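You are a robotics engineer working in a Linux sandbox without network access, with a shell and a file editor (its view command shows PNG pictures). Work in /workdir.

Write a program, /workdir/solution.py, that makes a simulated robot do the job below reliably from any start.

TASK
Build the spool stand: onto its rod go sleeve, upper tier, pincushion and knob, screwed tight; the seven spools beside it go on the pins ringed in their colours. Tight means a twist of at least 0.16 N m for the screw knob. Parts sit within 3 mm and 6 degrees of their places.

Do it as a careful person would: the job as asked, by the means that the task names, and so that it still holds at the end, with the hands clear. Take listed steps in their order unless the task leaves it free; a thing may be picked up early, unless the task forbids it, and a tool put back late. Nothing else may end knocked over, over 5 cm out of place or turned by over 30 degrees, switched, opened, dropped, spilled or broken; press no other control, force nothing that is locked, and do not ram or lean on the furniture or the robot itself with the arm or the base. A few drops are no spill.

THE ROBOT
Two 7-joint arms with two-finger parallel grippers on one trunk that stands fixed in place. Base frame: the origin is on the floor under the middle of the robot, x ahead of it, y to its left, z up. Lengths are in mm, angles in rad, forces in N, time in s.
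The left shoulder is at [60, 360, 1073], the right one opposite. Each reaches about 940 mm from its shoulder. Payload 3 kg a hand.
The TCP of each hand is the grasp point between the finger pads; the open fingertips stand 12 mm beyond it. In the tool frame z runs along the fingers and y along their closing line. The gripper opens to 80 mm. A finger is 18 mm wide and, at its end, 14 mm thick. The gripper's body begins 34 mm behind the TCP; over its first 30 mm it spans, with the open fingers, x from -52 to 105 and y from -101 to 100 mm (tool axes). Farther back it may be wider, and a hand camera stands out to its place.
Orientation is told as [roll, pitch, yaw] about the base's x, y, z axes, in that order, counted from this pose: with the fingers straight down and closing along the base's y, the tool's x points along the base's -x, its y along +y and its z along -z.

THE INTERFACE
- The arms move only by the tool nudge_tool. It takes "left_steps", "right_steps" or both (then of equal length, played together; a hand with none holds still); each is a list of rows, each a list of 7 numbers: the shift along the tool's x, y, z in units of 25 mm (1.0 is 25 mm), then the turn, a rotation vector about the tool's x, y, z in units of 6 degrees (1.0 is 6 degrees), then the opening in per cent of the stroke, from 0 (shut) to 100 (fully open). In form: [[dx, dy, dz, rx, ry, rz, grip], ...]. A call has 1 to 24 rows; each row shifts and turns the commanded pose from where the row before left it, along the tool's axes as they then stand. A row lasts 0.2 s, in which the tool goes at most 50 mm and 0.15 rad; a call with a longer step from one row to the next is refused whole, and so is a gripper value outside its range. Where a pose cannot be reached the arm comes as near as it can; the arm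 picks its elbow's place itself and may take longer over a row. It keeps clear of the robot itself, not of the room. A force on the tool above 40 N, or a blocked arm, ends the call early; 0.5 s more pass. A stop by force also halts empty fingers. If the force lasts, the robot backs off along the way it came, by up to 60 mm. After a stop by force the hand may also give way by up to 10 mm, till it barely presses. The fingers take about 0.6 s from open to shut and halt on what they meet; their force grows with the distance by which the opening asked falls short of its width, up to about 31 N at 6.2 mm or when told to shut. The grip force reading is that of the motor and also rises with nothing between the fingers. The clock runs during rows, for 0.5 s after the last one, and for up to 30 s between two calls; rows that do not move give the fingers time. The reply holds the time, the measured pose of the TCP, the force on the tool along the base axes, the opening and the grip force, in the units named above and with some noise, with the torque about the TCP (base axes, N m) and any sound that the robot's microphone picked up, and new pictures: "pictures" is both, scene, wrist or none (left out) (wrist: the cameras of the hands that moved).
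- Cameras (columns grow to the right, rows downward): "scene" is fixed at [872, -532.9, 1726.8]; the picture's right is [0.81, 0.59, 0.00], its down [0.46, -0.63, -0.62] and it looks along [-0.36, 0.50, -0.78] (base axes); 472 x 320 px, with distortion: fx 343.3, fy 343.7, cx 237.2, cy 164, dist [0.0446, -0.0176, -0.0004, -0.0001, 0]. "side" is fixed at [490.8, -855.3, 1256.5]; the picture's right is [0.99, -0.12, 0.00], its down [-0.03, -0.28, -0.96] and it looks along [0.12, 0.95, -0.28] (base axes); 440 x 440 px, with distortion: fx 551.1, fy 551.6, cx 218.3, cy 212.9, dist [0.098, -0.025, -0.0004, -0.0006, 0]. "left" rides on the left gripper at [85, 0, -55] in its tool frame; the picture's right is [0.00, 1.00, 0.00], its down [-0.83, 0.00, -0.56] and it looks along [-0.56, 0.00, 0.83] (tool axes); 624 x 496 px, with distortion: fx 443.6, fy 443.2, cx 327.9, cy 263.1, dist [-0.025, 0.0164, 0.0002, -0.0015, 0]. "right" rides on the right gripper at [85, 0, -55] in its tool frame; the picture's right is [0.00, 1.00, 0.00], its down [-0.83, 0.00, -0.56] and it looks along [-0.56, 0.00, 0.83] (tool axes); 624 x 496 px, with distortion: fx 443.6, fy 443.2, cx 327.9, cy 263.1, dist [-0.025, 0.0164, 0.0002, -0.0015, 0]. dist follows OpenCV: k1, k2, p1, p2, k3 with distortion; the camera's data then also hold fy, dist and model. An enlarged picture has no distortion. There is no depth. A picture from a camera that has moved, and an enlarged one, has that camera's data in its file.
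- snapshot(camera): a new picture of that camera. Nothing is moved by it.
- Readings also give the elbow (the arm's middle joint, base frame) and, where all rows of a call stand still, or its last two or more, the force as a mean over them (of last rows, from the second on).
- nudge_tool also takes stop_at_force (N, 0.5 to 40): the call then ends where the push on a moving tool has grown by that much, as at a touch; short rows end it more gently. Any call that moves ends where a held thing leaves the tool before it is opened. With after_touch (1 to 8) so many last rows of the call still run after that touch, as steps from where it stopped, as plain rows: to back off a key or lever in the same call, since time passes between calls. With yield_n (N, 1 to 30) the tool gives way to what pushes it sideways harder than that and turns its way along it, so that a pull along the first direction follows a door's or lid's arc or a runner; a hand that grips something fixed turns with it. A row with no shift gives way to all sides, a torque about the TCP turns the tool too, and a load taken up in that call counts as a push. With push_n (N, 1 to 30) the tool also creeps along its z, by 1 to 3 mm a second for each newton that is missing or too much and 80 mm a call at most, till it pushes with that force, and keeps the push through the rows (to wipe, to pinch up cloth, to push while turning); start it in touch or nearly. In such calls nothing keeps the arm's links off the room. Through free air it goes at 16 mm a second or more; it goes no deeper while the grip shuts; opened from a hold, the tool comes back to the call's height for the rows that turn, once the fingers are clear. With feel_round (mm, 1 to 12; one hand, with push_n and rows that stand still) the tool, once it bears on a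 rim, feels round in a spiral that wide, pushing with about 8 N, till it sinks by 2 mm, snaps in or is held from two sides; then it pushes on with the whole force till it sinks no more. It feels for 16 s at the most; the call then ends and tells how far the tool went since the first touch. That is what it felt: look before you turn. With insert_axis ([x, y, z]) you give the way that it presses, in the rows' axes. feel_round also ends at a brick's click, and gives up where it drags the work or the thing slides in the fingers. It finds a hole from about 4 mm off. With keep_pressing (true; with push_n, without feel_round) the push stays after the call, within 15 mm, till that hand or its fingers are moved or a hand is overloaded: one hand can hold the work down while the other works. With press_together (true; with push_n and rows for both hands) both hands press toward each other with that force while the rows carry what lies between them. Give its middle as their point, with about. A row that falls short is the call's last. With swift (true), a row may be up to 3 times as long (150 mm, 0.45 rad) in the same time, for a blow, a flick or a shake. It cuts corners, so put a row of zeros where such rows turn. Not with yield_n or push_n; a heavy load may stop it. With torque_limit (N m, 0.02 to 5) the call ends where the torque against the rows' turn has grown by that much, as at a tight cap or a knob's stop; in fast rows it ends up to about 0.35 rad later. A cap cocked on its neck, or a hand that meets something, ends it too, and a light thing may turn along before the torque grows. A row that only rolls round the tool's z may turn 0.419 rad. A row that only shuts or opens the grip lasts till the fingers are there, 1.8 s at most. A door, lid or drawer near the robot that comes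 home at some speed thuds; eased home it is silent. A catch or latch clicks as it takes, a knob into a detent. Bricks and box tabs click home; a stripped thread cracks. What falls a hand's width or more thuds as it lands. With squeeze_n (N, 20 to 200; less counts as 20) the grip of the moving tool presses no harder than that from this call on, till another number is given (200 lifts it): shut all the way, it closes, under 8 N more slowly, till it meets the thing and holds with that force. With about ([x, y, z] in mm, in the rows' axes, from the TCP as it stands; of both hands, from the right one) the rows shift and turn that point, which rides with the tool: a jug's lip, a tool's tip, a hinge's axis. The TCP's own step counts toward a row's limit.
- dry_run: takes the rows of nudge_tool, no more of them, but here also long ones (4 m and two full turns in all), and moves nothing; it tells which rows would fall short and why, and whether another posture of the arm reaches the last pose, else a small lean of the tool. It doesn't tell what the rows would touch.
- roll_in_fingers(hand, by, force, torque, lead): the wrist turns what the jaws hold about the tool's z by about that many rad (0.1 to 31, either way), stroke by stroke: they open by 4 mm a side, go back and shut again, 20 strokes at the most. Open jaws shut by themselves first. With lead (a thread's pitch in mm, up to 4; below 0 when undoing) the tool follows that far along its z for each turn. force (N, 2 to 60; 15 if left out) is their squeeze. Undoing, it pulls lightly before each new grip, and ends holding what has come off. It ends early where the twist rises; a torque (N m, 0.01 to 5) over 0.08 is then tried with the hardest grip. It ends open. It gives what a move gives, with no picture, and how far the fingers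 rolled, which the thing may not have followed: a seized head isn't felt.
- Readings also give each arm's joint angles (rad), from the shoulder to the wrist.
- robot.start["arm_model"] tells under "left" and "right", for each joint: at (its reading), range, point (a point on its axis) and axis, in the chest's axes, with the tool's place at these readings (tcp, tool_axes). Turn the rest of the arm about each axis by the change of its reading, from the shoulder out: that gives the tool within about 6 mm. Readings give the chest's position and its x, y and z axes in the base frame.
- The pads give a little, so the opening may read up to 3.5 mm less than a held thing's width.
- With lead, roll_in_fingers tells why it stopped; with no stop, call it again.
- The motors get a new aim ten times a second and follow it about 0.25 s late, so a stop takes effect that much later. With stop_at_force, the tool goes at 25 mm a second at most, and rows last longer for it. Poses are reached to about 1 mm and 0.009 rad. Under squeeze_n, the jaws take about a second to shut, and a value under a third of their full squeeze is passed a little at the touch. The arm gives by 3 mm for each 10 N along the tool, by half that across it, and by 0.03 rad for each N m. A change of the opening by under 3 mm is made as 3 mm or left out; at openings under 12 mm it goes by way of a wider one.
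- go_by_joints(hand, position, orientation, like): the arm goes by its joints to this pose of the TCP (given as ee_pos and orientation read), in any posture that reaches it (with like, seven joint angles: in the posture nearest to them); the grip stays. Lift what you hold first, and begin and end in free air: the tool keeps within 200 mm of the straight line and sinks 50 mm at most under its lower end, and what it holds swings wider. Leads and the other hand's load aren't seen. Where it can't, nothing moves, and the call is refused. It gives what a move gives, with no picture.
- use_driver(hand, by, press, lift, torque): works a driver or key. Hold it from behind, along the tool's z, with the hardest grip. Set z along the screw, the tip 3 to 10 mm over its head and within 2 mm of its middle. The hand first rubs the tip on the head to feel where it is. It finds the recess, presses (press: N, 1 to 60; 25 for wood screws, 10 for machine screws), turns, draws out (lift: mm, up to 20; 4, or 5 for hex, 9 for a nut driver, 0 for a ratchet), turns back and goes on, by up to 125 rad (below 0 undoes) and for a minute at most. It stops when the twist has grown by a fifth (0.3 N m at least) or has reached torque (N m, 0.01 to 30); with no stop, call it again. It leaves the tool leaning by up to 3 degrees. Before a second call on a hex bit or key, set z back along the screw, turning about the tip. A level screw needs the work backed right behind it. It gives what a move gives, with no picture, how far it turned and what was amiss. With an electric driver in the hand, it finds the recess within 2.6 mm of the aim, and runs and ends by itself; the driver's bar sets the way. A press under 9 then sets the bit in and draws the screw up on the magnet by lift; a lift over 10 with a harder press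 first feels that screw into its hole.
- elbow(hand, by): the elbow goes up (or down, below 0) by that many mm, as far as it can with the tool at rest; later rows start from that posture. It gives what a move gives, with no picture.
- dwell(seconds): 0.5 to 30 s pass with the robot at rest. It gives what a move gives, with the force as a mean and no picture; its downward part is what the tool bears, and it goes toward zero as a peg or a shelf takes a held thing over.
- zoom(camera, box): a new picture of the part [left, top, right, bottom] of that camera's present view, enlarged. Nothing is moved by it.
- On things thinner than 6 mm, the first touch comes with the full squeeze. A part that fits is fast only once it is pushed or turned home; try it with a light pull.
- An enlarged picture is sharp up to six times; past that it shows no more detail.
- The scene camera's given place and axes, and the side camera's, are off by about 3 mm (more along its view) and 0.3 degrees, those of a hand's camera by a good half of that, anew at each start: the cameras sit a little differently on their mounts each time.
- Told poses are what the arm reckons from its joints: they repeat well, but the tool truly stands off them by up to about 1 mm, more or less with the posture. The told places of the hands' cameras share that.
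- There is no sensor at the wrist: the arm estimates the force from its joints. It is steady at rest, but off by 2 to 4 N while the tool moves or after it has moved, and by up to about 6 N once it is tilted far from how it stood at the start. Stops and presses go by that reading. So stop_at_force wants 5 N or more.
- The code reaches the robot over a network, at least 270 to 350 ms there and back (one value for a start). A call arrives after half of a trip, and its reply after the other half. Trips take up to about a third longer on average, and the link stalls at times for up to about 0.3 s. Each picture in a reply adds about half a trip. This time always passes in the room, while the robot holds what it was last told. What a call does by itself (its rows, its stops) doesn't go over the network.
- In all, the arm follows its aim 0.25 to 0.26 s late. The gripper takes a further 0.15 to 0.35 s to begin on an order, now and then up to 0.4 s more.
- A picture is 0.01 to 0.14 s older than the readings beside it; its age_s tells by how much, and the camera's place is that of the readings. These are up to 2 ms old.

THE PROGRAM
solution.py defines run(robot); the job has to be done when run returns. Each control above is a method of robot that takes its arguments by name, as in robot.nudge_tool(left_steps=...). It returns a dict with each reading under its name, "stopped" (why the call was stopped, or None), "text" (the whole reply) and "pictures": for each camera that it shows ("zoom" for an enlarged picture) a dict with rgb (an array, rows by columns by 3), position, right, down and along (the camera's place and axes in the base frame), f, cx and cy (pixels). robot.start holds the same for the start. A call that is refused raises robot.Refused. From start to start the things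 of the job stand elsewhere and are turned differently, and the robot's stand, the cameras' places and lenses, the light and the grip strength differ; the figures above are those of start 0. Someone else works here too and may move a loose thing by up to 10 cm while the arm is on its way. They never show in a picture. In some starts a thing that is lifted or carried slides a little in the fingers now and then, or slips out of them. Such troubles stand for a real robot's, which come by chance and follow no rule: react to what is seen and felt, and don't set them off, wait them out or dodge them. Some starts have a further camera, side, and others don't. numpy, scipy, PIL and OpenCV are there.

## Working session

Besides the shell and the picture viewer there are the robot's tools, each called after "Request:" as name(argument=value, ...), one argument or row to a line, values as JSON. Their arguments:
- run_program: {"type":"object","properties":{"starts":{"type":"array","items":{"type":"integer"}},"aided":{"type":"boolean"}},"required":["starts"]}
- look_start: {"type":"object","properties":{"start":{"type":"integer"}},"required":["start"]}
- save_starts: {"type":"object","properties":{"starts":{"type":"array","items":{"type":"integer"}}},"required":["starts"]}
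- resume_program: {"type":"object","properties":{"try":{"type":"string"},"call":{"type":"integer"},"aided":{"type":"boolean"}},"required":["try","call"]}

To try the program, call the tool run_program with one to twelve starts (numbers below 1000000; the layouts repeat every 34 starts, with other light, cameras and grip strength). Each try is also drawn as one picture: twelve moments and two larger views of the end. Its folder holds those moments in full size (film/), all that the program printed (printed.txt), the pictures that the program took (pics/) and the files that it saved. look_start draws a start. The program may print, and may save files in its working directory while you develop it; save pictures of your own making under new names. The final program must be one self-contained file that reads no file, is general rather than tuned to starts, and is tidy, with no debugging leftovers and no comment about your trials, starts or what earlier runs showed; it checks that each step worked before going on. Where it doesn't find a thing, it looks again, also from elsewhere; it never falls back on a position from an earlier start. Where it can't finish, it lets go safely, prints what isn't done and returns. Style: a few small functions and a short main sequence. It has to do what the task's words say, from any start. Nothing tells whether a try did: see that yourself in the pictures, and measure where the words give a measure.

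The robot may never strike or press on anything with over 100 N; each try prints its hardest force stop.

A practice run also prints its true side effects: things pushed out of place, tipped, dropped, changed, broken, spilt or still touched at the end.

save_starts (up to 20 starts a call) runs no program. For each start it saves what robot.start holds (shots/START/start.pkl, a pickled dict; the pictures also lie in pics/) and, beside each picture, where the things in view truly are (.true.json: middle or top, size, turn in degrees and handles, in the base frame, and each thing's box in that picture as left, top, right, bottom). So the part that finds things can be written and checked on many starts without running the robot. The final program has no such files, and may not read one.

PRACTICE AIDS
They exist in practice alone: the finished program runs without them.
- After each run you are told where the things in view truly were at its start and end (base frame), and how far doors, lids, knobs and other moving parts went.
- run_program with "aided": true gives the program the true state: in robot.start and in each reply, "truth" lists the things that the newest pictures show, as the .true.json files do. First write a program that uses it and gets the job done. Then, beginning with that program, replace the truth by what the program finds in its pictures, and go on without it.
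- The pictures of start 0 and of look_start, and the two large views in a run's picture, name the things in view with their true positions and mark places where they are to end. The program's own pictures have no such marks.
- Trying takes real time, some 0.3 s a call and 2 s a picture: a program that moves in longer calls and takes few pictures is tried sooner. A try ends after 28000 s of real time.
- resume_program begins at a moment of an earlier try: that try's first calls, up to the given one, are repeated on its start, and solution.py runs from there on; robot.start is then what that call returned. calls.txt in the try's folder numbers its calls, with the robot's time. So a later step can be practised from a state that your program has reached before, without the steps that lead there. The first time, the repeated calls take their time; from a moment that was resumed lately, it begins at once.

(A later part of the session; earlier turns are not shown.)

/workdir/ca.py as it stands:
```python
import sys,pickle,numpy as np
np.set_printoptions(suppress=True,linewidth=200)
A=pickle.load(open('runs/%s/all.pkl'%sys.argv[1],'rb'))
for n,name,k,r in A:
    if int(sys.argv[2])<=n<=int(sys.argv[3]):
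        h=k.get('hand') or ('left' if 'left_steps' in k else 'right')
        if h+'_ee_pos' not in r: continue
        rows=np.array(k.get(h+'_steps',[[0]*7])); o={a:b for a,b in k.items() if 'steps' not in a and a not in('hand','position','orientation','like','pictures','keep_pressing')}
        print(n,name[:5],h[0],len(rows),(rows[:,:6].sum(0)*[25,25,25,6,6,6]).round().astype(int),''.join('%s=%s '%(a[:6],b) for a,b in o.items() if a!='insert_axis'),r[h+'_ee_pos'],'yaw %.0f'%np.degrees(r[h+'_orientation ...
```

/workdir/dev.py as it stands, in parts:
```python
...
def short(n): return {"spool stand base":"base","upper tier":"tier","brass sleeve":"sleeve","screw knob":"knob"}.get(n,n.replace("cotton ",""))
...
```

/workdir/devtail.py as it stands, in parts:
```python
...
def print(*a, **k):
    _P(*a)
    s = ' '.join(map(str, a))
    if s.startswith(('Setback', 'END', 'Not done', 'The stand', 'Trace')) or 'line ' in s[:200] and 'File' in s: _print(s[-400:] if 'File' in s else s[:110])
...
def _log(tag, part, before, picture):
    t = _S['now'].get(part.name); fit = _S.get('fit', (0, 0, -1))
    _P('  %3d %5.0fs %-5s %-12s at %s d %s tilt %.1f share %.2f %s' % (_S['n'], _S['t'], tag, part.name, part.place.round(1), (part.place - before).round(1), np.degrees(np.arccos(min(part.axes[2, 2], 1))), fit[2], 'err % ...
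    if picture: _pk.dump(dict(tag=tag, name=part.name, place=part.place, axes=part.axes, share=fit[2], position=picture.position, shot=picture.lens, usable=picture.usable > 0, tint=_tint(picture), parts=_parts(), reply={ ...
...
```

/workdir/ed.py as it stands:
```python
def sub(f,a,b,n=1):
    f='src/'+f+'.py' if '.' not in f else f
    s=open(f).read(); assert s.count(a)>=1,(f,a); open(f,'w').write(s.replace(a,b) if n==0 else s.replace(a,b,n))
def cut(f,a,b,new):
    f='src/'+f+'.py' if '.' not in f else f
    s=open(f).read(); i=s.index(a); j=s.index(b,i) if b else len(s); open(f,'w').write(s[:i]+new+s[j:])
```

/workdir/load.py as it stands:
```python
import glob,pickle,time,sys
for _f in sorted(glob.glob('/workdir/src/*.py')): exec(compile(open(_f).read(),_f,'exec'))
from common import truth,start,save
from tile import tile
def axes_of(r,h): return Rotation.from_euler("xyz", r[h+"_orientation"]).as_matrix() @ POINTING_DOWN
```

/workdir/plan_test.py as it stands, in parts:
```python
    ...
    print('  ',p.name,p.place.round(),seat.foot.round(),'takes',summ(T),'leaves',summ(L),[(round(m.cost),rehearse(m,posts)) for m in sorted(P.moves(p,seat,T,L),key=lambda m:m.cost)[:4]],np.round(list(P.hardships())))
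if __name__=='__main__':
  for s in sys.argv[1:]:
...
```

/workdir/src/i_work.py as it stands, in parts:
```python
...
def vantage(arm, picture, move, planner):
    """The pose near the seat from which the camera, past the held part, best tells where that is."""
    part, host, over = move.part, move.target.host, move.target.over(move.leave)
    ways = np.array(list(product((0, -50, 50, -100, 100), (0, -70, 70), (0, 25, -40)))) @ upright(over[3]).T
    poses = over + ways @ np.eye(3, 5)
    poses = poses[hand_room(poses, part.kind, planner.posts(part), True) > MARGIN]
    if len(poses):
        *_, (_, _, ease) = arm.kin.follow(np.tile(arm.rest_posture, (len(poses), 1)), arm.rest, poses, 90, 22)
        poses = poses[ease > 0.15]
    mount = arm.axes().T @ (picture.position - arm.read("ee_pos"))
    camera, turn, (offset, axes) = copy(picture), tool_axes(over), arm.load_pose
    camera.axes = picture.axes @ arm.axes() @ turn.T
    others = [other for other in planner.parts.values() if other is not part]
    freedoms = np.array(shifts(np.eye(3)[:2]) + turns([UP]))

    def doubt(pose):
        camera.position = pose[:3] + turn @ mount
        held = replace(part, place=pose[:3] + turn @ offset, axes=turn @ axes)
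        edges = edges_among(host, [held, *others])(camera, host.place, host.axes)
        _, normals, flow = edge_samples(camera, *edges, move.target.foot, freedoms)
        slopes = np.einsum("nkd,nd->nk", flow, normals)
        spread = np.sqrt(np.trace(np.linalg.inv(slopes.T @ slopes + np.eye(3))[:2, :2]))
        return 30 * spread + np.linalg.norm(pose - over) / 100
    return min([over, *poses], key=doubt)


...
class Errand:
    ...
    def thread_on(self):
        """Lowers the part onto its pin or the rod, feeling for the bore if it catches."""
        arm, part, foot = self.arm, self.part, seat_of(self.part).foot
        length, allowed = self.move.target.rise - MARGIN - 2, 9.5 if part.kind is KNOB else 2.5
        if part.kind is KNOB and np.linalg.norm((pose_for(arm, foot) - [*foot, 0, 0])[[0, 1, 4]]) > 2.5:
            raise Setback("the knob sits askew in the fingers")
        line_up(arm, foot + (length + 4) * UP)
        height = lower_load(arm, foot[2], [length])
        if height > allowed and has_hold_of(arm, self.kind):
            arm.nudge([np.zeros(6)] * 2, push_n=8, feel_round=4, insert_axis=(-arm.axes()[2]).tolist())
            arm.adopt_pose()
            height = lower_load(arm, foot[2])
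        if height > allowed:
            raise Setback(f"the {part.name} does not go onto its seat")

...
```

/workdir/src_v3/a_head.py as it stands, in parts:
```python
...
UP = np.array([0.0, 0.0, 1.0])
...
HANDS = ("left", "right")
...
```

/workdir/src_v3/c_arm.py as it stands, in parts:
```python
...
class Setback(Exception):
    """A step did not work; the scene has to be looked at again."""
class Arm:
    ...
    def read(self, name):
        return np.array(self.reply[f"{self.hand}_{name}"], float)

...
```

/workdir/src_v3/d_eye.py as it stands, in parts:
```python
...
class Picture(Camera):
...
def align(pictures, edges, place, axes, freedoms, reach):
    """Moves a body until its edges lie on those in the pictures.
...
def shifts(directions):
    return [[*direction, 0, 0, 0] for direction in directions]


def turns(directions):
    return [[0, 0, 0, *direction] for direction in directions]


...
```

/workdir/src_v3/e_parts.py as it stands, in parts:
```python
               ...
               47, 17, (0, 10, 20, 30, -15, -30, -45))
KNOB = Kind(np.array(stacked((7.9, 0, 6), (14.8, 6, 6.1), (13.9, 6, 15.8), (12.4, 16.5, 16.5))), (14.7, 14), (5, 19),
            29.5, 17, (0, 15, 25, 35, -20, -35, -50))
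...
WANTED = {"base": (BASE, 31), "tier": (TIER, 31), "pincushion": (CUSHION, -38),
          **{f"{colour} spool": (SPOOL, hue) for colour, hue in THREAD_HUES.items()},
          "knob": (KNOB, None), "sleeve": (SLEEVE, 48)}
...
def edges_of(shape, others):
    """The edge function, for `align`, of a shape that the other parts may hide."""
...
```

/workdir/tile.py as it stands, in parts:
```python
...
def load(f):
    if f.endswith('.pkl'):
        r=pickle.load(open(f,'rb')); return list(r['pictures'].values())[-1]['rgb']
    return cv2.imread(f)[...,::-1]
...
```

Request:
run_program(
  starts=[112,106,104,122],
  aided=true,
)

```text
start 112: the program ran to its end; ended at 1061 s after 395 calls; force stops 0; side effects: none; picture: runs/025_start112/film.png
truly, at the start (base frame, mm): spool stand base middle [707.0, 38.0, 996.0], turned -85.0 degrees; brass sleeve middle [603.0, 37.0, 937.0], turned 180.0 degrees; upper tier middle [649.0, -139.0, 940.0], turned -109.0 degrees; pincushion middle [668.0, -266.0, 921.0], turned 69.0 degrees; red cotton spool middle [652.0, 263.0, 932.0], turned -90.0 degrees; blue cotton spool middle [823.0, 135.0, 932.0], turned 49.0 degrees; yellow cotton spool middle [579.0, 291.0, 932.0], turned 83.0 degrees; white cotton spool middle [922.0, 233.0, 932.0], turned 117.0 degrees; green cotton spool middle [682.0, 353.0, 932.0], turned -64.0 degrees; orange cotton spool middle [638.0, 150.0, 932.0], turned -135.0 degrees; purple cotton spool middle [796.0, 258.0, 932.0], turned -167.0 degrees; screw knob middle [562.0, 90.0, 919.0], turned 85.0 degrees; bobbin winder crank middle [825.0, 380.0, 961.0], turned to 0.0 degrees (shut 0.0, open 360.0); tester contact middle [860.0, -166.0, 943.0], slid to -0.0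 (shut 0.0, open 22.0); thread reel middle [870.0, -280.0, 936.0], turned -90.0 degrees; winder bobbin cup middle [895.0, 345.0, 958.0], turned to 0.0 degrees (shut 0.0, open 360.0)
truly, at the end (base frame, mm): spool stand base middle [707.0, 38.0, 996.0], turned -86.0 degrees; brass sleeve middle [707.0, 38.0, 961.0], turned -171.0 degrees; upper tier middle [707.0, 39.0, 1018.0], turned -146.0 degrees; pincushion middle [707.0, 38.0, 1059.0], turned 70.0 degrees; red cotton spool middle [742.0, 8.0, 956.0], turned -42.0 degrees; blue cotton spool middle [738.0, 74.0, 956.0], turned -5.0 degrees; yellow cotton spool middle [672.0, 69.0, 956.0], turned 54.0 degrees; white cotton spool middle [677.0, 3.0, 956.0], turned 154.0 degrees; green cotton spool middle [729.0, 8.0, 1018.0], turned -63.0 degrees; orange cotton spool middle [723.0, 73.0, 1018.0], turned -60.0 degrees; purple cotton spool middle [669.0, 36.0, 1018.0], turned -169.0 degrees; screw knob middle [707.0, 38.0, 1080.0], turned 80.0 degrees
truly, parts that move: bobbin winder crank turns from 0 (shut) to 360 (open) degrees: 0 at the start, 0 to 0 on the way, 0 at the end; tester contact slides from 0 (shut) to 22 (open) mm: -0 at the start, -0 to -0 on the way, -0 at the end; winder bobbin cup turns from 0 (shut) to 360 (open) degrees: 0 at the start, 0 to 0 on the way, 0 at the end; vacuum pump knob slides from 0 (shut) to 42 (open) mm: -0 at the start, -0 to -0 on the way, -0 at the end; vacuum treat jar lid turns from 0 (shut) to 100 (open) degrees: -0 at the start, -0 to -0 on the way, -0 at the end; vacuum release button slides from 0 (shut) to 3 (open) mm: -0 at the start, -0 to -0 on the way, -0 at the end; stud press lever turns from 0 (shut) to 42 (open) degrees: -0 at the start, -0 to -0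 on the way, -0 at the end; thread drawer slides from 0 (shut) to 361 (open) mm: 0 at the start, 0 to 0 on the way, 0 at the end
END variant A
Setback: dev: knob let go over the rod
END screw (np.float64(32.69625289679797),) true knob [707.0, 38.0, 1088.0] 0
The stand is built and its knob is tight.
END calls 395 time 1060.8 cpu 107

start 106: the program ran to its end; ended at 1139 s after 439 calls; force stops 0; side effects: none; picture: runs/025_start106/film.png
truly, at the start (base frame, mm): spool stand base middle [724.0, 31.0, 996.0], turned -121.0 degrees; brass sleeve middle [585.0, -164.0, 937.0], turned 2.0 degrees; upper tier middle [715.0, -135.0, 940.0], turned -90.0 degrees; pincushion middle [655.0, -268.0, 921.0], turned 87.0 degrees; red cotton spool middle [584.0, 209.0, 932.0], turned 38.0 degrees; blue cotton spool middle [674.0, 167.0, 932.0], turned -178.0 degrees; yellow cotton spool middle [640.0, 302.0, 932.0], turned 128.0 degrees; white cotton spool middle [788.0, 194.0, 932.0], turned -73.0 degrees; green cotton spool middle [739.0, 400.0, 932.0], turned -119.0 degrees; orange cotton spool middle [588.0, 36.0, 932.0], turned 46.0 degrees; purple cotton spool middle [662.0, 233.0, 932.0], turned -21.0 degrees; screw knob middle [591.0, -314.0, 919.0], turned 82.0 degrees; tester contact middle [860.0, -166.0, 943.0], slid to -0.0 (shut 0.0, open 22.0); thread reel middle [870.0, -280.0, 936.0], turned -90.0 degrees; vacuum pump knob middle [920.0, 130.0, 1103.0], slid to -0.0 (shut 0.0, open 42.0); cell tester middle [880.0, -130.0, 926.0], turned -90.0 degrees
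truly, at the end (base frame, mm): spool stand base middle [724.0, 31.0, 996.0], turned -121.0 degrees; brass sleeve middle [724.0, 31.0, 961.0], turned 9.0 degrees; upper tier middle [724.0, 31.0, 1018.0], turned -138.0 degrees; pincushion middle [724.0, 31.0, 1059.0], turned 95.0 degrees; red cotton spool middle [735.0, -14.0, 956.0], turned 92.0 degrees; blue cotton spool middle [770.0, 42.0, 956.0], turned -180.0 degrees; yellow cotton spool middle [713.0, 77.0, 956.0], turned 114.0 degrees; white cotton spool middle [679.0, 20.0, 956.0], turned -65.0 degrees; green cotton spool middle [749.0, 3.0, 1018.0], turned -96.0 degrees; orange cotton spool middle [735.0, 66.0, 1018.0], turned 76.0 degrees; purple cotton spool middle [687.0, 23.0, 1018.0], turned -21.0 degrees; screw knob middle [724.0, 31.0, 1080.0], turned 82.0 degrees
truly, parts that move: tester contact slides from 0 (shut) to 22 (open) mm: -0 at the start, -0 to -0 on the way, -0 at the end; vacuum pump knob slides from 0 (shut) to 42 (open) mm: -0 at the start, -0 to -0 on the way, -0 at the end; bobbin winder crank turns from 0 (shut) to 360 (open) degrees: 0 at the start, 0 to 0 on the way, 0 at the end; winder bobbin cup turns from 0 (shut) to 360 (open) degrees: 0 at the start, 0 to 0 on the way, 0 at the end; vacuum treat jar lid turns from 0 (shut) to 100 (open) degrees: -0 at the start, -0 to -0 on the way, -0 at the end; vacuum release button slides from 0 (shut) to 3 (open) mm: -0 at the start, -0 to -0 on the way, -0 at the end; stud press lever turns from 0 (shut) to 42 (open) degrees: -0 at the start, -0 to -0 on the way, -0 at the end; thread drawer slides from 0 (shut) to 361 (open) mm: 0 at the start, 0 to 0 on the way, 0 at the end
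END variant B
END screw () true knob [725.0, 29.0, 1104.0] 0
Setback: dev: screwing cut short
END screw (np.float64(17.59468613157965),) true knob [724.0, 31.0, 1085.0] 0
The stand is built and its knob is tight.
END calls 439 time 1138.7 cpu 111

start 104: the program ran to its end; ended at 1591 s after 588 calls; force stops 0; side effects: none; picture: runs/025_start104/film.png
truly, at the start (base frame, mm): spool stand base middle [642.0, -71.0, 996.0], turned 83.0 degrees; brass sleeve middle [868.0, -73.0, 937.0], turned 48.0 degrees; upper tier middle [610.0, -246.0, 940.0], turned -90.0 degrees; pincushion middle [690.0, -439.0, 921.0], turned -148.0 degrees; red cotton spool middle [633.0, 185.0, 932.0], turned -161.0 degrees; blue cotton spool middle [714.0, 49.0, 932.0], turned 58.0 degrees; yellow cotton spool middle [657.0, 314.0, 932.0], turned 65.0 degrees; white cotton spool middle [828.0, 5.0, 932.0], turned -88.0 degrees; green cotton spool middle [650.0, 253.0, 932.0], turned 155.0 degrees; orange cotton spool middle [694.0, 107.0, 932.0], turned -174.0 degrees; purple cotton spool middle [834.0, 134.0, 932.0], turned -142.0 degrees; screw knob middle [794.0, -235.0, 919.0], turned 40.0 degrees; bobbin winder crank middle [825.0, 280.0, 961.0], turned to 0.0 degrees (shut 0.0, open 360.0); vacuum pump knob middle [920.0, 30.0, 1103.0], slid to -0.0 (shut 0.0, open 42.0); vacuum treat jar lid middle [918.0, 30.0, 1035.0], turned to -0.0 degrees (shut 0.0, open 100.0)
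truly, at the end (base frame, mm): spool stand base middle [640.0, -70.0, 996.0], turned 84.0 degrees; brass sleeve middle [640.0, -70.0, 961.0], turned 65.0 degrees; upper tier middle [640.0, -70.0, 1018.0], turned -32.0 degrees; pincushion middle [640.0, -70.0, 1059.0], turned -142.0 degrees; red cotton spool middle [610.0, -34.0, 956.0], turned -174.0 degrees; blue cotton spool middle [604.0, -100.0, 956.0], turned 119.0 degrees; yellow cotton spool middle [670.0, -107.0, 956.0], turned 112.0 degrees; white cotton spool middle [675.0, -40.0, 956.0], turned 137.0 degrees; green cotton spool middle [659.0, -39.0, 1018.0], turned -157.0 degrees; orange cotton spool middle [601.0, -69.0, 1018.0], turned -173.0 degrees; purple cotton spool middle [657.0, -104.0, 1018.0], turned -165.0 degrees; screw knob middle [640.0, -70.0, 1080.0], turned 43.0 degrees
truly, parts that move: bobbin winder crank turns from 0 (shut) to 360 (open) degrees: 0 at the start, 0 to 0 on the way, 0 at the end; vacuum pump knob slides from 0 (shut) to 42 (open) mm: -0 at the start, -0 to -0 on the way, -0 at the end; vacuum treat jar lid turns from 0 (shut) to 100 (open) degrees: -0 at the start, -0 to -0 on the way, -0 at the end; winder bobbin cup turns from 0 (shut) to 360 (open) degrees: 0 at the start, 0 to 0 on the way, 0 at the end; vacuum release button slides from 0 (shut) to 3 (open) mm: -0 at the start, -0 to -0 on the way, -0 at the end; tester contact slides from 0 (shut) to 22 (open) mm: -0 at the start, -0 to -0 on the way, -0 at the end; thread drawer slides from 0 (shut) to 361 (open) mm: 0 at the start, 0 to 0 on the way, 0 at the end; stud press lever turns from 0 (shut) to 42 (open) degrees: -0 at the start, -0 to -0 on the way, -0 at the end
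Setback: stopped in row 6 (left hand): the held thing left the tool; the commanded pose is now the measured on
END variant C
Setback: the knob does not go onto its seat
Setback: the knob does not go onto its seat
END screw () true knob [640.0, -70.0, 1103.0] 0
Setback: dev: screwing cut short
END screw (0.0,) true knob [640.0, -70.0, 1080.0] 0
The stand is built and its knob is tight.
END calls 588 time 1590.1 cpu 255

start 122: the program ran to its end; ended at 1186 s after 442 calls; force stops 0; side effects: none; picture: runs/025_start122/film.png
truly, at the start (base frame, mm): spool stand base middle [725.0, -122.0, 996.0], turned -2.0 degrees; brass sleeve middle [864.0, -185.0, 937.0], turned 5.0 degrees; upper tier middle [746.0, -272.0, 940.0], turned -84.0 degrees; pincushion middle [628.0, -295.0, 921.0], turned -92.0 degrees; red cotton spool middle [637.0, 83.0, 932.0], turned 168.0 degrees; blue cotton spool middle [853.0, -129.0, 932.0], turned 20.0 degrees; yellow cotton spool middle [800.0, 244.0, 932.0], turned 135.0 degrees; white cotton spool middle [801.0, 88.0, 932.0], turned 86.0 degrees; green cotton spool middle [908.0, 96.0, 932.0], turned 130.0 degrees; orange cotton spool middle [654.0, 12.0, 932.0], turned 158.0 degrees; purple cotton spool middle [742.0, 32.0, 932.0], turned 94.0 degrees; screw knob middle [731.0, -395.0, 919.0], turned 75.0 degrees; bobbin winder crank middle [875.0, 230.0, 961.0], turned to 0.0 degrees (shut 0.0, open 360.0); tester contact middle [910.0, -316.0, 943.0], slid to -0.0 (shut 0.0, open 22.0)
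truly, at the end (base frame, mm): spool stand base middle [725.0, -122.0, 996.0], turned -3.0 degrees; brass sleeve middle [726.0, -122.0, 961.0], turned 56.0 degrees; upper tier middle [725.0, -122.0, 1018.0], turned -160.0 degrees; pincushion middle [725.0, -122.0, 1059.0], turned -93.0 degrees; red cotton spool middle [761.0, -91.0, 956.0], turned 89.0 degrees; blue cotton spool middle [694.0, -87.0, 956.0], turned -33.0 degrees; yellow cotton spool middle [691.0, -153.0, 956.0], turned 134.0 degrees; white cotton spool middle [757.0, -157.0, 956.0], turned 175.0 degrees; green cotton spool middle [738.0, -157.0, 1018.0], turned 113.0 degrees; orange cotton spool middle [749.0, -93.0, 1018.0], turned -126.0 degrees; purple cotton spool middle [688.0, -115.0, 1018.0], turned 122.0 degrees; screw knob middle [725.0, -122.0, 1080.0], turned 75.0 degrees
truly, parts that move: bobbin winder crank turns from 0 (shut) to 360 (open) degrees: 0 at the start, 0 to 0 on the way, 0 at the end; tester contact slides from 0 (shut) to 22 (open) mm: -0 at the start, -0 to -0 on the way, -0 at the end; vacuum pump knob slides from 0 (shut) to 42 (open) mm: -0 at the start, -0 to -0 on the way, -0 at the end; vacuum treat jar lid turns from 0 (shut) to 100 (open) degrees: -0 at the start, -0 to -0 on the way, -0 at the end; winder bobbin cup turns from 0 (shut) to 360 (open) degrees: 0 at the start, 0 to 0 on the way, 0 at the end; vacuum release button slides from 0 (shut) to 3 (open) mm: -0 at the start, -0 to -0 on the way, -0 at the end; thread drawer slides from 0 (shut) to 361 (open) mm: 0 at the start, 0 to 0 on the way, 0 at the end
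END variant D
Setback: dev: knob let go over the rod
END screw (np.float64(33.603716016904535),) true knob [726.0, -122.0, 1088.0] 0
The stand is built and its knob is tight.
END calls 442 time 1185.1 cpu 111
```

```bash
cd /workdir && export OMP_NUM_THREADS=1; awk '/MOVE call.*knob/{f=1} f' runs/025_start104/log.txt | cut -c1-175 | grep -v "way to" | head -60
```

```text
MOVE call 382 knob seat right take [ 796. -233.  927.    0.    0.] leave [ 643.  -70. 1087.    0.    0.] cost 5
  387   869s sight knob         at [ 794.4 -234.8  910. ] d [-1.4 -1.4  0. ] tilt 0.0 share 0.60 err [ 0.4  0.2 -0.8] truetilt 0
  392   879s load  knob         at [ 793.1 -235.2  981.7] d [-1.1  0.1  1.3] tilt 0.4 share 0.70 err [-0.9  0.9 -0.1] truetilt 0
  394   885s load  knob         at [ 642.2  -69.6 1095.7] d [ 0.3  0.5 -0.4] tilt 0.4 share 0.69 err [-0.8  0.4 -0. ] truetilt 0
  394   885s sight base         at [643.5 -69.5 910. ] d [ 0.2 -0.   0. ] tilt 0.0 share 0.60 err [1.5 1.5 0. ] truetilt 0
END variant C
  400   893s lowered left 12.6
  402   912s lowered left 9.6
  410   930s lowered left 1.3
Setback: the knob does not go onto its seat
scene 442 12 base [639. -70.] slee^ [639. -70.] whit^ [611. -33.] yell^ [677. -41.] red ^ [602. -98.] blue^ [ 668. -108.] tier^ [639. -70.] purp^ [ 656. -105.] gree^ [659. -40
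trim 0.0
MOVE call 443 knob seat right take [ 797. -231.  927.    0.    0.] leave [ 639.  -70. 1087.    0.    0.] cost 20
  448  1043s sight knob         at [ 795.5 -232.4  910. ] d [-1.5 -1.2  0. ] tilt 0.0 share 0.61 err [ 0.5 -0.4 -0.8] truetilt 0
  453  1053s load  knob         at [ 794.5 -232.6  981.2] d [-1.3 -0.3  1. ] tilt 0.2 share 0.72 err [-0.5  0.4  0.4] truetilt 0
  455  1059s load  knob         at [ 638.1  -69.9 1095.4] d [ 0.1  0.1 -0. ] tilt 0.1 share 0.66 err [-1.   0.1 -0.4] truetilt 0
  455  1059s sight base         at [639.5 -69.9 910. ] d [ 0.1 -0.3  0. ] tilt 0.0 share 0.58 err [1.5 1.1 0. ] truetilt 0
  461  1067s lowered left 12.2
  463  1086s lowered left 9.8
  471  1104s lowered left 1.4
Setback: the knob does not go onto its seat
scene 507 12 base [641. -69.] slee^ [641. -69.] whit^ [610. -33.] yell^ [676. -38.] red ^ [605. -99.] blue^ [ 671. -105.] tier^ [640. -70.] purp^ [ 659. -103.] gree^ [659. -38
trim 0.0
MOVE call 508 knob seat right take [ 800. -232.  927.    0.    0.] leave [ 641.  -69. 1087.    0.    0.] cost 35
  513  1221s sight knob         at [ 798.6 -232.9  910. ] d [-1.2 -1.1  0. ] tilt 0.0 share 0.60 err [ 0.6  0.1 -0.8] truetilt 0
  518  1231s load  knob         at [ 798.7 -233.7  979.8] d [ 0.1 -0.1  0. ] tilt 0.0 share 0.71 err [ 0.7  0.3 -0.9] truetilt 0
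  520  1237s load  knob         at [ 640.   -69.2 1093.8] d [ 0.  -0.2  0. ] tilt 0.0 share 0.67 err [ 0.   0.8 -1. ] truetilt 0
  520  1237s sight base         at [640.6 -69.3 910. ] d [-0.  -0.6  0. ] tilt 0.0 share 0.61 err [ 0.6  0.7 -0. ] truetilt 0
  526  1246s lowered left 8.3
END screw () true knob [640.0, -70.0, 1103.0] 0
  roll 20 (13.788, False)
  roll 20 (12.584, False)
   !! stopped 529 the twist at the wrist rose to the torque asked for
  roll 20 (10.402, True)
Setback: dev: screwing cut short
scene 563 12 base [640. -69.] slee^ [640. -69.] whit^ [610. -33.] yell^ [676. -38.] red ^ [ 605. -100.] blue^ [ 671. -105.] tier^ [640. -70.] purp^ [ 659. -104.] gree^ [659. -
trim 0.0
MOVE call 564 knob seat left take [ 640.  -69. 1087.    0.    0.] leave [ 640.  -69. 1087.    0.    0.] cost 10
  569  1549s sight base         at [640.6 -70.6 910. ] d [ 0.1 -1.8  0. ] tilt 0.0 share 0.58 err [ 0.6 -0.6 -0. ] truetilt 0
END screw (0.0,) true knob [640.0, -70.0, 1080.0] 0
   !! stopped 571 the twist at the wrist rose to the torque asked for
  roll 20 (0.0, True)
  TWIST True 20:0.13 20:0.13 17:0.27 13:0.32 10:0.38 7:0.44 3:0.45 -1:0.57 -4:0.72 -5:0.19
  585  1584s sight base         at [640.4 -70.6 910. ] d [-0.2 -0.   0. ] tilt 0.0 share 0.57 err [ 0.4 -0.6 -0. ] truetilt 0
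  585  1584s sight knob         at [ 640.3  -70.5 1070. ] d [-0.1  0.1  0. ] tilt 0.0 share 0.57 err [ 0.3 -0.5 -1.8] truetilt 0
The stand is built and its knob is tight.
END calls 588 time 1590.1 cpu 255
```

```bash
cd /workdir && export OMP_NUM_THREADS=1; python ca.py 025_start104 394 404 | cut -c1-200; python ca.py 025_start104 455 465 | cut -c1-200;  python ca.py 025_start104 520 527 | cut -c1-200; python - <<'E'
import pickle,glob,re
A=pickle.load(open('runs/025_start104/all.pkl','rb'))
for n,name,k,r in A:
    if 'feel_round' in k: print(n,{a:b for a,b in r.items() if not a.startswith(('left','right','chest'))})
for f in sorted(glob.glob('runs/02[035]_*/log.txt')+glob.glob('runs/019_*/log.txt')):
    L=open(f).read().split('MOVE call')
    for m in L:
        if re.match(r' \d+ knob seat',m):
            lo=re.findall(r'lowered left (\S+)',m); ld=re.findall(r'load  knob.*?d (\[.*?\]).*?err (\[.*?\])',m); b=re.findall(r'sight base.*?err (\[.*?\])',m)
            print(f[5:17],lo,'load',[re.sub(' +',' ',x) for x in ld[-1]] if ld else '', 'base',re.sub(' +',' ',b[0]) if b else '', re.findall(r'Setback: (.{0,30})',m))
E
```

```text
394 nudge r 1 [0 0 0 0 0 0]  [643.2, -69.6, 1111.5] yaw 0 F [1.3, -2.8, -1.3] T 0.07 op 28.6  
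395 nudge r 1 [-1  0  3  0  0  0]  [644.4, -69.7, 1107.9] yaw 0 F [1.7, -2.5, -0.1] T 0.06 op 28.6  
396 nudge r 1 [0 0 3 0 0 0]  [644.4, -69.7, 1105.2] yaw 0 F [2.2, -2.6, -0.1] T 0.06 op 28.6  
397 nudge r 1 [0 0 2 0 0 0]  [644.5, -69.8, 1102.9] yaw 0 F [2.3, -1.2, -1.1] T 0.12 op 28.6  
398 nudge r 1 [0 0 1 0 0 0]  [644.8, -69.7, 1101.6] yaw 0 F [2.3, -1.0, -1.2] T 0.09 op 28.6  
399 nudge r 8 [ 0  0 19  0  0  0] stop_a=6.0  [644.3, -69.8, 1098.6] yaw 0 F [1.9, -1.2, 0.0] T 0.21 op 28.6  and): the force on the tool changed by as much as was a
400 nudge r 7 [ 0  0 16  0  0  0] stop_a=6.0  [644.1, -69.8, 1098.4] yaw 0 F [0.7, -0.7, -0.1] T 0.12 op 28.6  and): the force on the tool changed by as much as was a
401 nudge r 2 [0 0 0 0 0 0] push_n=8 feel_r=4  [642.2, -70.3, 1095.4] yaw -1 F [5.5, -3.1, 7.9] T -0.01 op 28.4  
402 nudge r 4 [ 0  0 13  0  0  0] stop_a=6.0  [642.3, -70.2, 1095.4] yaw -1 F [2.7, -4.3, 0.7] T 0.05 op 28.4  and): the force on the tool changed by as much as was a
403 nudge r 2 [0 0 0 0 0 0]  [642.0, -70.2, 1095.5] yaw -1 F [4.6, -4.2, 0.2] T 0.06 op 28.4  
404 nudge r 2 [  0   0 -16   0   0   0]  [641.4, -69.4, 1110.7] yaw -1 F [1.6, -1.9, -1.3] T -0.04 op 28.4  
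455 nudge r 1 [0 0 0 0 0 0]  [638.9, -69.8, 1111.2] yaw 0 F [1.8, -4.2, 0.7] T 0.02 op 28.4  
456 nudge r 1 [-1  0  3  0  0  0]  [639.5, -69.0, 1108.1] yaw 0 F [1.7, -2.2, 1.1] T 0.03 op 28.4  
457 nudge r 1 [-1 -1  3  0  0  0]  [640.7, -70.0, 1104.7] yaw 0 F [1.3, -2.5, 1.8] T 0.15 op 28.4  
458 nudge r 1 [0 0 2 0 0 0]  [640.8, -70.0, 1102.6] yaw 0 F [1.8, -3.4, 2.4] T 0.19 op 28.4  
459 nudge r 1 [0 0 1 0 0 0]  [639.5, -69.8, 1102.3] yaw 0 F [1.2, -4.0, 1.6] T 0.08 op 28.4  
460 nudge r 8 [ 0  0 19  0  0  0] stop_a=6.0  [639.6, -70.2, 1097.8] yaw 0 F [-0.7, -5.1, 0.8] T 0.09 op 28.4  and): the force on the tool changed by as much as was a
461 nudge r 6 [ 0  0 15  0  0  0] stop_a=6.0  [639.7, -70.0, 1098.0] yaw 0 F [0.8, -5.2, 0.4] T 0.02 op 28.4  and): the force on the tool changed by as much as was a
462 nudge r 2 [0 0 0 0 0 0] push_n=8 feel_r=4  [641.2, -66.6, 1096.0] yaw 0 F [2.7, -9.3, 7.8] T 0.09 op 28.4  
463 nudge r 4 [ 0  0 13 -1  0  0] stop_a=6.0  [641.6, -68.1, 1095.6] yaw 0 F [-0.8, -3.8, 2.2] T 0.03 op 28.4  and): the force on the tool changed by as much as was a
464 nudge r 2 [0 0 0 0 0 0]  [641.6, -68.1, 1095.6] yaw -0 F [-0.8, -4.0, 2.5] T 0.01 op 28.4  
465 nudge r 2 [  0   0 -15   0   0   0]  [641.5, -66.6, 1111.4] yaw 0 F [0.4, -0.8, -1.8] T 0.09 op 28.4  
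520 nudge r 1 [0 0 0 0 0 0]  [640.7, -69.2, 1111.1] yaw -0 F [0.7, -3.0, 0.7] T 0.01 op 28.4  
521 nudge r 1 [-1 -1  2  0  0  0]  [641.5, -70.0, 1110.0] yaw -0 F [1.0, -2.3, 1.3] T 0.06 op 28.4  
522 nudge r 1 [0 0 4 0 0 0]  [641.9, -69.4, 1106.3] yaw -0 F [1.4, -2.6, 1.3] T 0.14 op 28.4  
523 nudge r 1 [0 0 2 0 0 0]  [640.5, -69.3, 1103.9] yaw -0 F [2.3, -2.4, 1.4] T 0.07 op 28.4  
524 nudge r 1 [-1  0  1  0  0  0]  [641.3, -69.1, 1104.0] yaw -0 F [2.7, -3.0, -0.2] T 0.01 op 28.4  
525 nudge r 8 [ 0  0 20  0  0  0] stop_a=6.0  [641.1, -69.3, 1095.6] yaw -0 F [1.4, -1.4, 1.3] T 0.11 op 28.4  and): the force on the tool changed by as much as was a
526 nudge r 5 [ 0  0 12  0  0  0] stop_a=6.0  [641.1, -69.3, 1095.6] yaw -0 F [1.8, -1.7, 1.4] T 0.14 op 28.4  and): the force on the tool changed by as much as was a
527 roll_ r 1 [0 0 0 0 0 0] by=20 force=20 torque=0.08 lead=1.25  [639.8, -69.2, 1092.9] yaw -70 F [-0.4, -1.7, 0.5] T 0.07 op 44.7  
401 {'stopped': None, 'time_s': 910.3, 'the right tool went since the first touch': [-2.1, -0.6, -3.4]}
462 {'stopped': None, 'time_s': 1084.5, 'the right tool went since the first touch': [2.0, 3.5, -1.8]}
019_start15/ ['8.4'] load ['[ 0.1 -0.3 0.3]', '[-0.3 -0.5 -2.3]'] base [ 0.4 -0.8 -0. ] []
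019_start16/ ['8.2'] load ['[-0. 0.1 0. ]', '[-0.1 -0.2 -2.7]'] base [-0.8 -0.2 -0. ] []
019_start17/ ['8.1'] load ['[ 0. -0.3 0.1]', '[-0.6 -0. -2. ]'] base [-0.8 0.2 0. ] []
019_start18/ ['8.4'] load ['[-0.1 -0.1 0.4]', '[ 0.9 -0.2 -2.4]'] base [ 0.8 -0. -0. ] []
019_start19/ ['8.5'] load ['[ 0. 0.5 -0.7]', '[-0.4 0.6 -2.3]'] base [-1.2 0.1 -0. ] []
019_start20/ ['11.7', '8.5'] load ['[ 0.1 -0.3 -0.2]', '[-0.4 -1.4 -2.1]'] base [ 1.4 -3.6 -0. ] ['the base seems to have been mo']
019_start22/ ['8.1'] load ['[ 0. 0.3 -0.2]', '[-0.7 -0.1 -2.1]'] base [ 1. -1.6 -0. ] []
019_start3/l ['11.2', '8.2'] load ['[ 0.3 0.1 -0.2]', '[ 0.5 0. -1.8]'] base [ 2.3 0.3 -0. ] []
019_start31/ ['5.0', '5.0'] load ['[ 3.2 0.4 -1.1]', '[9.8 0.1 3.4]'] base [2.5 0.4 0. ] ['the knob sits askew in the fin']
019_start31/ ['8.1', '8.1'] load ['[-1. -0.3 -1.5]', '[ 5.5 -0.8 6.2]'] base [ 2.7 -0. -0. ] ['the knob sits askew in the fin']
019_start31/ ['7.6', '7.6'] load ['[-0. 0.1 -0.3]', '[5.4 0.3 6. ]'] base [ 2.8 0.1 -0. ] ['the knob sits askew in the fin']
019_start31/ ['3.6'] load ['[ 6.3 0.4 -3.6]', '[11.6 0.1 1.8]'] base [ 2.5 0.3 -0. ] ['the knob sits askew in the fin']
019_start31/ ['3.8'] load ['[ 4.8 -0.1 -9. ]', '[10.4 -0.1 1.5]'] base [ 2.6 0. -0. ] ['the knob sits askew in the fin']
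019_start31/ ['7.9', '7.8'] load ['[-0.2 0. -0.6]', '[ 4.4 -0.2 5.6]'] base [ 2.4 0.1 -0. ] ['the knob sits askew in the fin']
019_start31/ ['2.9'] load ['[ 6.1 0.3 -3.1]', '[12.4 -0.6 1.5]'] base [ 2.6 0.1 -0. ] ['the knob sits askew in the fin']
019_start31/ ['6.5', '6.4'] load ['[ 0.1 0.5 -0.3]', '[ 6. -0.5 4.5]'] base [ 2.5 0.2 -0. ] ['the knob sits askew in the fin']
019_start31/ ['7.9', '7.9'] load ['[-0.1 0. 0.4]', '[ 5.9 -0. 6.1]'] base [ 2.5 0.2 -0. ] ['the knob sits askew in the fin']
019_start7/l ['8.6'] load ['[ 0.1 0.3 -0.4]', '[ 0. -0.6 -1.5]'] base [ 1.7 -0.8 -0. ] []
020_start100 ['8.2'] load ['[0. 0.1 0. ]', '[ 0.6 0.4 -1.2]'] base [ 0.4 -0. 0. ] []
020_start101 ['8.2'] load ['[-0. -0.3 -1.1]', '[ 0.7 -0.1 -1.3]'] base [ 0.9 -1.4 -0. ] []
020_start68/ ['8.3'] load ['[-0.2 0.2 -0.1]', '[-0.4 -0.4 -1. ]'] base [-0.6 0.2 0. ] []
020_start69/ ['11.0', '8.6'] load ['[-0.2 -0.1 0.1]', '[ 0.5 -0.1 -1.5]'] base [0.8 0.5 0. ] []
020_start76/ ['8.5'] load ['[-0.1 -0.2 0.2]', '[ 0.4 0.3 -0.5]'] base [-0.3 -0.9 -0. ] ['the knob is not where it was']
020_start89/ ['8.4'] load ['[ 0.4 -0.2 -0.2]', '[-1.5 0.6 -0.9]'] base [-1.1 -0.5 -0. ] []
020_start91/ ['11.2', '7.8'] load ['[ 0.3 0.3 -0.5]', '[-1. 0.6 -1. ]'] base [-2.5 1.3 -0. ] ['the base is not where it was']
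020_start92/ ['8.4'] load ['[ 1. -0.1 -1.1]', '[ 1. -0.1 -1. ]'] base [0.6 1. 0. ] []
020_start93/ ['11.3', '8.0'] load ['[ 0. -0.3 -0.2]', '[ 0.1 0.1 -1.5]'] base [-2.3 0.1 -0. ] []
020_start94/ ['8.5'] load ['[ 0. 0. -0.1]', '[ 0.3 -0.3 -1. ]'] base [0.3 0.1 0. ] []
020_start98/ ['11.1', '8.6'] load ['[-0.1 0. -0.2]', '[-0. -0.6 -1. ]'] base [ 0.8 -0.7 0. ] ['the base is not where it was']
023_start104 ['8.2'] load ['[ 1.2 0.1 -1.2]', '[ 0.7 -0.1 -1.3]'] base [ 0.9 0.5 -0. ] []
023_start106 ['8.4'] load ['[-0.1 0. 0.1]', '[ 0.3 1.3 -1.3]'] base [ 1.4 0.5 -0. ] []
023_start107 ['8.1'] load ['[-0.1 0.3 -0.2]', '[ 0.2 0.1 -1.2]'] base [ 0. -0.1 -0. ] []
023_start108 ['8.4'] load ['[-0.1 -0.4 0. ]', '[ 0.4 0. -1.6]'] base [ 1.2 -0. 0. ] []
023_start111 ['9.9', '7.8'] load ['[-0.2 0. -0.5]', '[-0.5 -0.3 -2. ]'] base [-0.2 -0.7 0. ] []
023_start112 ['8.8'] load ['[ 1.4 -0.5 -1.8]', '[ 0.3 -0.1 -1.5]'] base [ 0.2 1.6 -0. ] []
023_start116 ['8.5'] load ['[ 0. -0.2 0.3]', '[-0.3 0.7 -1.6]'] base [ 0.8 1.2 -0. ] []
023_start118 ['8.5'] load ['[ 0.1 0.4 -0.3]', '[-0.1 0.5 -1.3]'] base [ 0.1 1.7 -0. ] []
023_start122 ['8.7'] load ['[0. 0. 0.]', '[ 0.5 0.4 -1. ]'] base [-1. 1.4 -0. ] []
023_start124 ['7.8'] load ['[-0.4 0.5 0.8]', '[ 0.1 -0.3 -1.6]'] base [-0.9 -1.7 -0. ] []
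023_start129 ['8.3'] load ['[ 0.1 -0.2 -0.3]', '[-0.4 -0. -1.1]'] base [ 0.3 0. -0. ] []
023_start131 ['8.4'] load ['[ 0.7 0.3 -0.5]', '[ 0.7 1. -0.9]'] base [0.4 1.2 0. ] []
025_start104 ['12.6', '9.6', '1.3'] load ['[ 0.3 0.5 -0.4]', '[-0.8 0.4 -0. ]'] base [1.5 1.5 0. ] ['the knob does not go onto its ']
025_start104 ['12.2', '9.8', '1.4'] load ['[ 0.1 0.1 -0. ]', '[-1. 0.1 -0.4]'] base [1.5 1.1 0. ] ['the knob does not go onto its ']
025_start104 ['8.3'] load ['[ 0. -0.2 0. ]', '[ 0. 0.8 -1. ]'] base [ 0.6 0.7 -0. ] ['dev: screwing cut short']
025_start104 [] load  base [ 0.6 -0.6 -0. ] []
025_start106 ['8.5'] load ['[0. 0.1 0.1]', '[ 0.5 1.5 -1. ]'] base [ 1. 1.5 -0. ] ['dev: screwing cut short']
025_start106 [] load  base [ 1. 1.4 -0. ] []
025_start112 [] load ['[ 1.4 -0. -2.3]', '[-0.2 0.2 -0.7]'] base [ 0.2 1.7 -0. ] ['dev: knob let go over the rod']
025_start112 [] load  base [ 0.3 1.5 -0. ] []
025_start122 [] load ['[ 0.1 0. -0.1]', '[-0.3 0.6 -0.9]'] base [-0.3 -0.2 -0. ] ['dev: knob let go over the rod']
025_start122 [] load  base [-0.6 -0.1 -0. ] []
```

```bash
cd /workdir && export OMP_NUM_THREADS=1; cat > t32.py <<'E'
exec(open('dev.py').read())
import sys
def load(f):
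    x=pickle.load(open(f,'rb')); P=Picture(x['shot'],x['position'],x['tint']); P.usable=x['usable'].astype(np.float32); return x,P
D=[]
for f in sorted(glob.glob('runs/02[035]_*/c*_load.pkl')):
    x,P=load(f); k=WANTED[x['name']][0]; r=x['reply']
    if len(sys.argv)>1 and x['name'].split()[-1] not in sys.argv[1:]: continue
    t=[t for t in r.get('truth',[]) if short(t['name'])==x['name']]
    if not t or x['share']<0.28: continue
    h=min(HANDS,key=lambda h:np.linalg.norm(np.array(r[h+'_ee_pos'])-x['place'])); ax=axes_of(r,h); tcp=np.array(r[h+'_ee_pos'])
    if np.linalg.norm(np.array(t[0]['centre'])-x['place'])>60 or x['axes'][2,2]<0.9: continue
    D.append((f,x['name'],P,x['place'],x['axes'],ax,tcp,t[0]))
def fit(k,P,pl,axs,ax,tcp):
    side=ax[:,1]; swing=[[*np.cross(np.radians(side),pl-tcp),*side]]
    fr=shifts([np.cross(side,UP),UP])+swing+shifts([side])+turns([UP]*bool(k.pins))
    return align([P],edges_of(k.shape,[]),pl,axs,fr,[0.1])
def table(kinds=None):
  R={}
  for f,n,P,pl,axs,ax,tcp,t in D:
    k=(kinds or {}).get(n,WANTED[n][0]); p,a,s=fit(k,P,pl,axs,ax,tcp); side=ax[:,1]; F=np.array([np.cross(side,UP),side,UP])
    mid={'knob':10.0}.get(n,k.height/2); c=np.array(t['centre'])
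    R.setdefault(n.split()[-1],[]).append([*F@(pl+axs[:,2]*mid-c),*F@(p+a[:,2]*mid-c),*F@(p-pl),s])
  for n,v in R.items():
    v=np.array(v); print(n,len(v)); print('  model-true',np.median(v[:,:3],0).round(2),'sd',v[:,:3].std(0).round(2),' fit-true',np.median(v[:,3:6],0).round(2),'sd',v[:,3:6].std(0).round(2),' fit-model',np.median(v[:,6:9],0).round(2),'sd',v[:,6:9].std(0).round(2),'share %.2f'%np.median(v[:,9]))
  return R
if __name__=='__main__': table()
E
time python t32.py; python - <<'E'
import json,glob
for f in glob.glob('/workdir/shots/0/pics/*scene*.true.json')[:1]:
    for t in json.load(open(f)) if isinstance(json.load(open(f)),list) else json.load(open(f)).get('things',[]):
        if 'knob' in t['name']: print(t)
E
```

```text
{'name': 'screw knob', 'centre': [799.0, 47.0, 919.0], 'size': [30.0, 30.0, 19.0], 'yaw': 61.0, 'tilt': 0, 'foot_top_z': [910.0, 929.0], 'box': [334, 195, 346, 206]}
{'name': 'vacuum pump knob', 'centre': [920.0, 130.0, 1103.0], 'handles': [[920.0, 130.0, 1105.0]], 'moves': 'slides', 'axis': [0.0, 0.0, 1.0], 'now': -0.0, 'shut_open': [0.0, 42.0], 'box': [412, 151, 432, 166]}bash: 11376 Killed                     python t32.py

real	0m54.261s
user	0m2.266s
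sys	0m23.032s
```

```bash
cd /workdir && export OMP_NUM_THREADS=1; sed -i "s/mid={'knob':10.0}/mid={'knob':9.3}/; s/for f in sorted(glob.glob('runs\/02\[035\]_\*\/c\*_load.pkl')):/for f in sorted(glob.glob('runs\/02[035]_*\/c*_load.pkl')):/" t32.py; python - <<'E'
s=open('t32.py').read()
s=s.replace("x,P=load(f); k=","x=pickle.load(open(f,'rb')); k=").replace("D.append((f,x['name'],P,","D.append((f,x['name'],None,").replace("    k=(kinds or {})","    P=load(f)[1]; k=(kinds or {})")
open('t32.py','w').write(s)
E
time python t32.py
```

```text
sleeve 90
  model-true [ 0.01 -0.11  0.  ] sd [0.56 0.35 0.38]  fit-true [-0.26 -0.13 -0.64] sd [0.49 0.34 0.63]  fit-model [-0.08 -0.02 -0.59] sd [0.25 0.12 0.45] share 0.81
spool 420
  model-true [ 0.11  0.01 -0.08] sd [0.64 0.42 0.45]  fit-true [ 0.3  -0.02 -0.1 ] sd [0.65 0.45 0.57]  fit-model [ 0.24 -0.01 -0.03] sd [0.5  0.2  0.39] share 0.71
tier 84
  model-true [ 0.1   0.09 -0.  ] sd [0.81 0.57 0.42]  fit-true [0.71 0.1  0.01] sd [0.46 0.58 0.49]  fit-model [0.41 0.03 0.01] sd [0.59 0.18 0.28] share 0.57
pincushion 57
  model-true [ 0.15 -0.03 -0.1 ] sd [0.53 0.46 0.46]  fit-true [ 0.45 -0.03 -0.24] sd [0.36 0.45 0.51]  fit-model [ 0.15 -0.03 -0.1 ] sd [0.3  0.19 0.35] share 0.52
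knob 66
  model-true [ 0.    0.21 -0.1 ] sd [0.7  0.46 0.54]  fit-true [-0.65  0.23  0.37] sd [0.73 0.5  0.65]  fit-model [-0.69 -0.01  0.5 ] sd [0.45 0.16 0.41] share 0.69
real	0m28.201s
user	0m22.722s
sys	0m4.894s
```

```bash
cd /workdir && export OMP_NUM_THREADS=1; cat > t33.py <<'E'
import sys; sys.argv=['','knob']
exec(open('t32.py').read().replace("if __name__=='__main__': table()",""))
for dr in (0,0.1,0.15,0.2,0.3):
    sh=KNOB.shape.copy(); sh[1:,2]+=dr; print(dr); R=table({'knob':replace(KNOB,shape=sh)}); v=np.array(R['knob']); print('  norm pct',np.percentile(np.linalg.norm(v[:,3:6],axis=1),[50,90,100]).round(2))
E
python t33.py
```

```text
0
knob 66
  model-true [ 0.    0.21 -0.1 ] sd [0.7  0.46 0.54]  fit-true [-0.65  0.23  0.37] sd [0.73 0.5  0.65]  fit-model [-0.69 -0.01  0.5 ] sd [0.45 0.16 0.41] share 0.69
  norm pct [1.15 1.83 3.77]
0.1
knob 66
  model-true [ 0.    0.21 -0.1 ] sd [0.7  0.46 0.54]  fit-true [-0.44  0.21  0.18] sd [0.66 0.5  0.64]  fit-model [-0.45 -0.01  0.35] sd [0.31 0.16 0.39] share 0.69
  norm pct [0.92 1.74 3.74]
0.15
knob 66
  model-true [ 0.    0.21 -0.1 ] sd [0.7  0.46 0.54]  fit-true [-0.33  0.21  0.13] sd [0.65 0.5  0.64]  fit-model [-0.34 -0.01  0.26] sd [0.3  0.16 0.39] share 0.69
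  norm pct [0.84 1.69 3.74]
0.2
knob 66
  model-true [ 0.    0.21 -0.1 ] sd [0.7  0.46 0.54]  fit-true [-0.19  0.21  0.06] sd [0.64 0.5  0.63]  fit-model [-0.23 -0.01  0.19] sd [0.3  0.16 0.38] share 0.69
  norm pct [0.81 1.64 3.74]
0.3
knob 66
  model-true [ 0.    0.21 -0.1 ] sd [0.7  0.46 0.54]  fit-true [-0.02  0.22 -0.04] sd [0.63 0.49 0.62]  fit-model [-0.12 -0.    0.1 ] sd [0.3  0.15 0.39] share 0.70
  norm pct [0.79 1.5  3.81]
```

```bash
cd /workdir && export OMP_NUM_THREADS=1; python - <<'E'
from ed import *
sub('e_parts','(14.8, 6, 6.1), (13.9, 6, 15.8), (12.4, 16.5, 16.5)','(15, 6, 6.1), (14.1, 6, 15.8), (12.6, 16.5, 16.5)')
sub('i_work','''        if height > allowed:
            raise Setback(f"the {part.name} does not go onto its seat")''','''        if height > allowed + 1:
            raise Setback(f"the {part.name} does not go onto its seat")''')
E
cat t13.py | head -30; cat > chk.py <<'E'
# chk.py: paste "truly, at the end" lines on stdin -> checks the finished stand
import sys,re,numpy as np
Z={'spool stand base':996,'brass sleeve':961,'upper tier':1018,'pincushion':1059,'screw knob':1080}
PIN={'red':('spool stand base',45,47,956),'blue':('spool stand base',135,47,956),'yellow':('spool stand base',225,47,956),'white':('spool stand base',315,47,956),
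 'green':('upper tier',90,38,1018),'orange':('upper tier',210,38,1018),'purple':('upper tier',330,38,1018)}
def check(tag,T):
    b=T['spool stand base'][0]; e={}
    for n,z in Z.items(): e[n]=np.linalg.norm(T[n][0]-[*b[:2],z])
    for c,(h,a,r,z) in PIN.items():
        p,y=T[h]; e[c]=np.linalg.norm(T[c+' cotton spool'][0]-[p[0]+r*np.cos(np.radians(y+a)),p[1]+r*np.sin(np.radians(y+a)),z])
    w=max(e,key=e.get); print(tag,'OK' if e[w]<3 else 'BAD','worst',w,'%.1f'%e[w])
N=list(Z)[:4]+[c+' cotton spool' for c in PIN]+['screw knob']
for l in sys.stdin:   # tag then 12 x (x y z yaw) in report order
    v=l.split()
    if v: a=np.array(v[1:],float).reshape(12,4); check(v[0],{n:(r[:3],r[3]) for n,r in zip(N,a)})
E
grep -rl "truly, at the end" runs/025_start104 | head; ls runs/025_start104 | grep -v "pkl"
```

```text
exec(open('dev.py').read())
num=lambda f:int(''.join(c for c in f.split('/')[-1] if c.isdigit()))
for run in sys.argv[1:]:
  for f in sorted(glob.glob('runs/%s/views_*.pkl'%run),key=num):
    V=views(f); t=time.time(); s=int(f.split('start')[1].split('/')[0])
    fs=[g for g in sorted(glob.glob(f.rsplit('/',1)[0]+'/c*_sight.pkl'),key=num) if num(g)<num(f)]
    base=None
    if fs:
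        d=pickle.load(open(fs[-1],'rb')); ps={n:Part(n,WANTED[n][0],p,a) for n,p,a,m in d['parts']}; base=ps['base']
        for n,p,a,m in d['parts']:
            if m: h=ps['tier'] if n.split()[0] in('green','orange','purple') else base; ps[n].host=h; h.riders.append(ps[n])
    found=find_parts(V,base); k=found.get('knob'); tk=[p for p in true_parts(truth(s%34)) if p.kind is KNOB][0]
    print(f[5:],'%.0fs'%(time.time()-t),set(WANTED)-set(found),'knob',k and ((k.place-tk.place)[:2].round(1),locate(V,k,[],1)[2].round(2)),[(p.name,p.middle.round(),locate(V,p,[],1)[2].round(2)) for p in found.values() if p.lying],
      ' '.join('%s%.2f'%(p.name[:2],locate(V,p,found['base'].family(),1)[2]) for p in found['base'].family()) if base else '',flush=True)
calls.txt
film
film.png
log.txt
pics
printed.txt
solution.py
```

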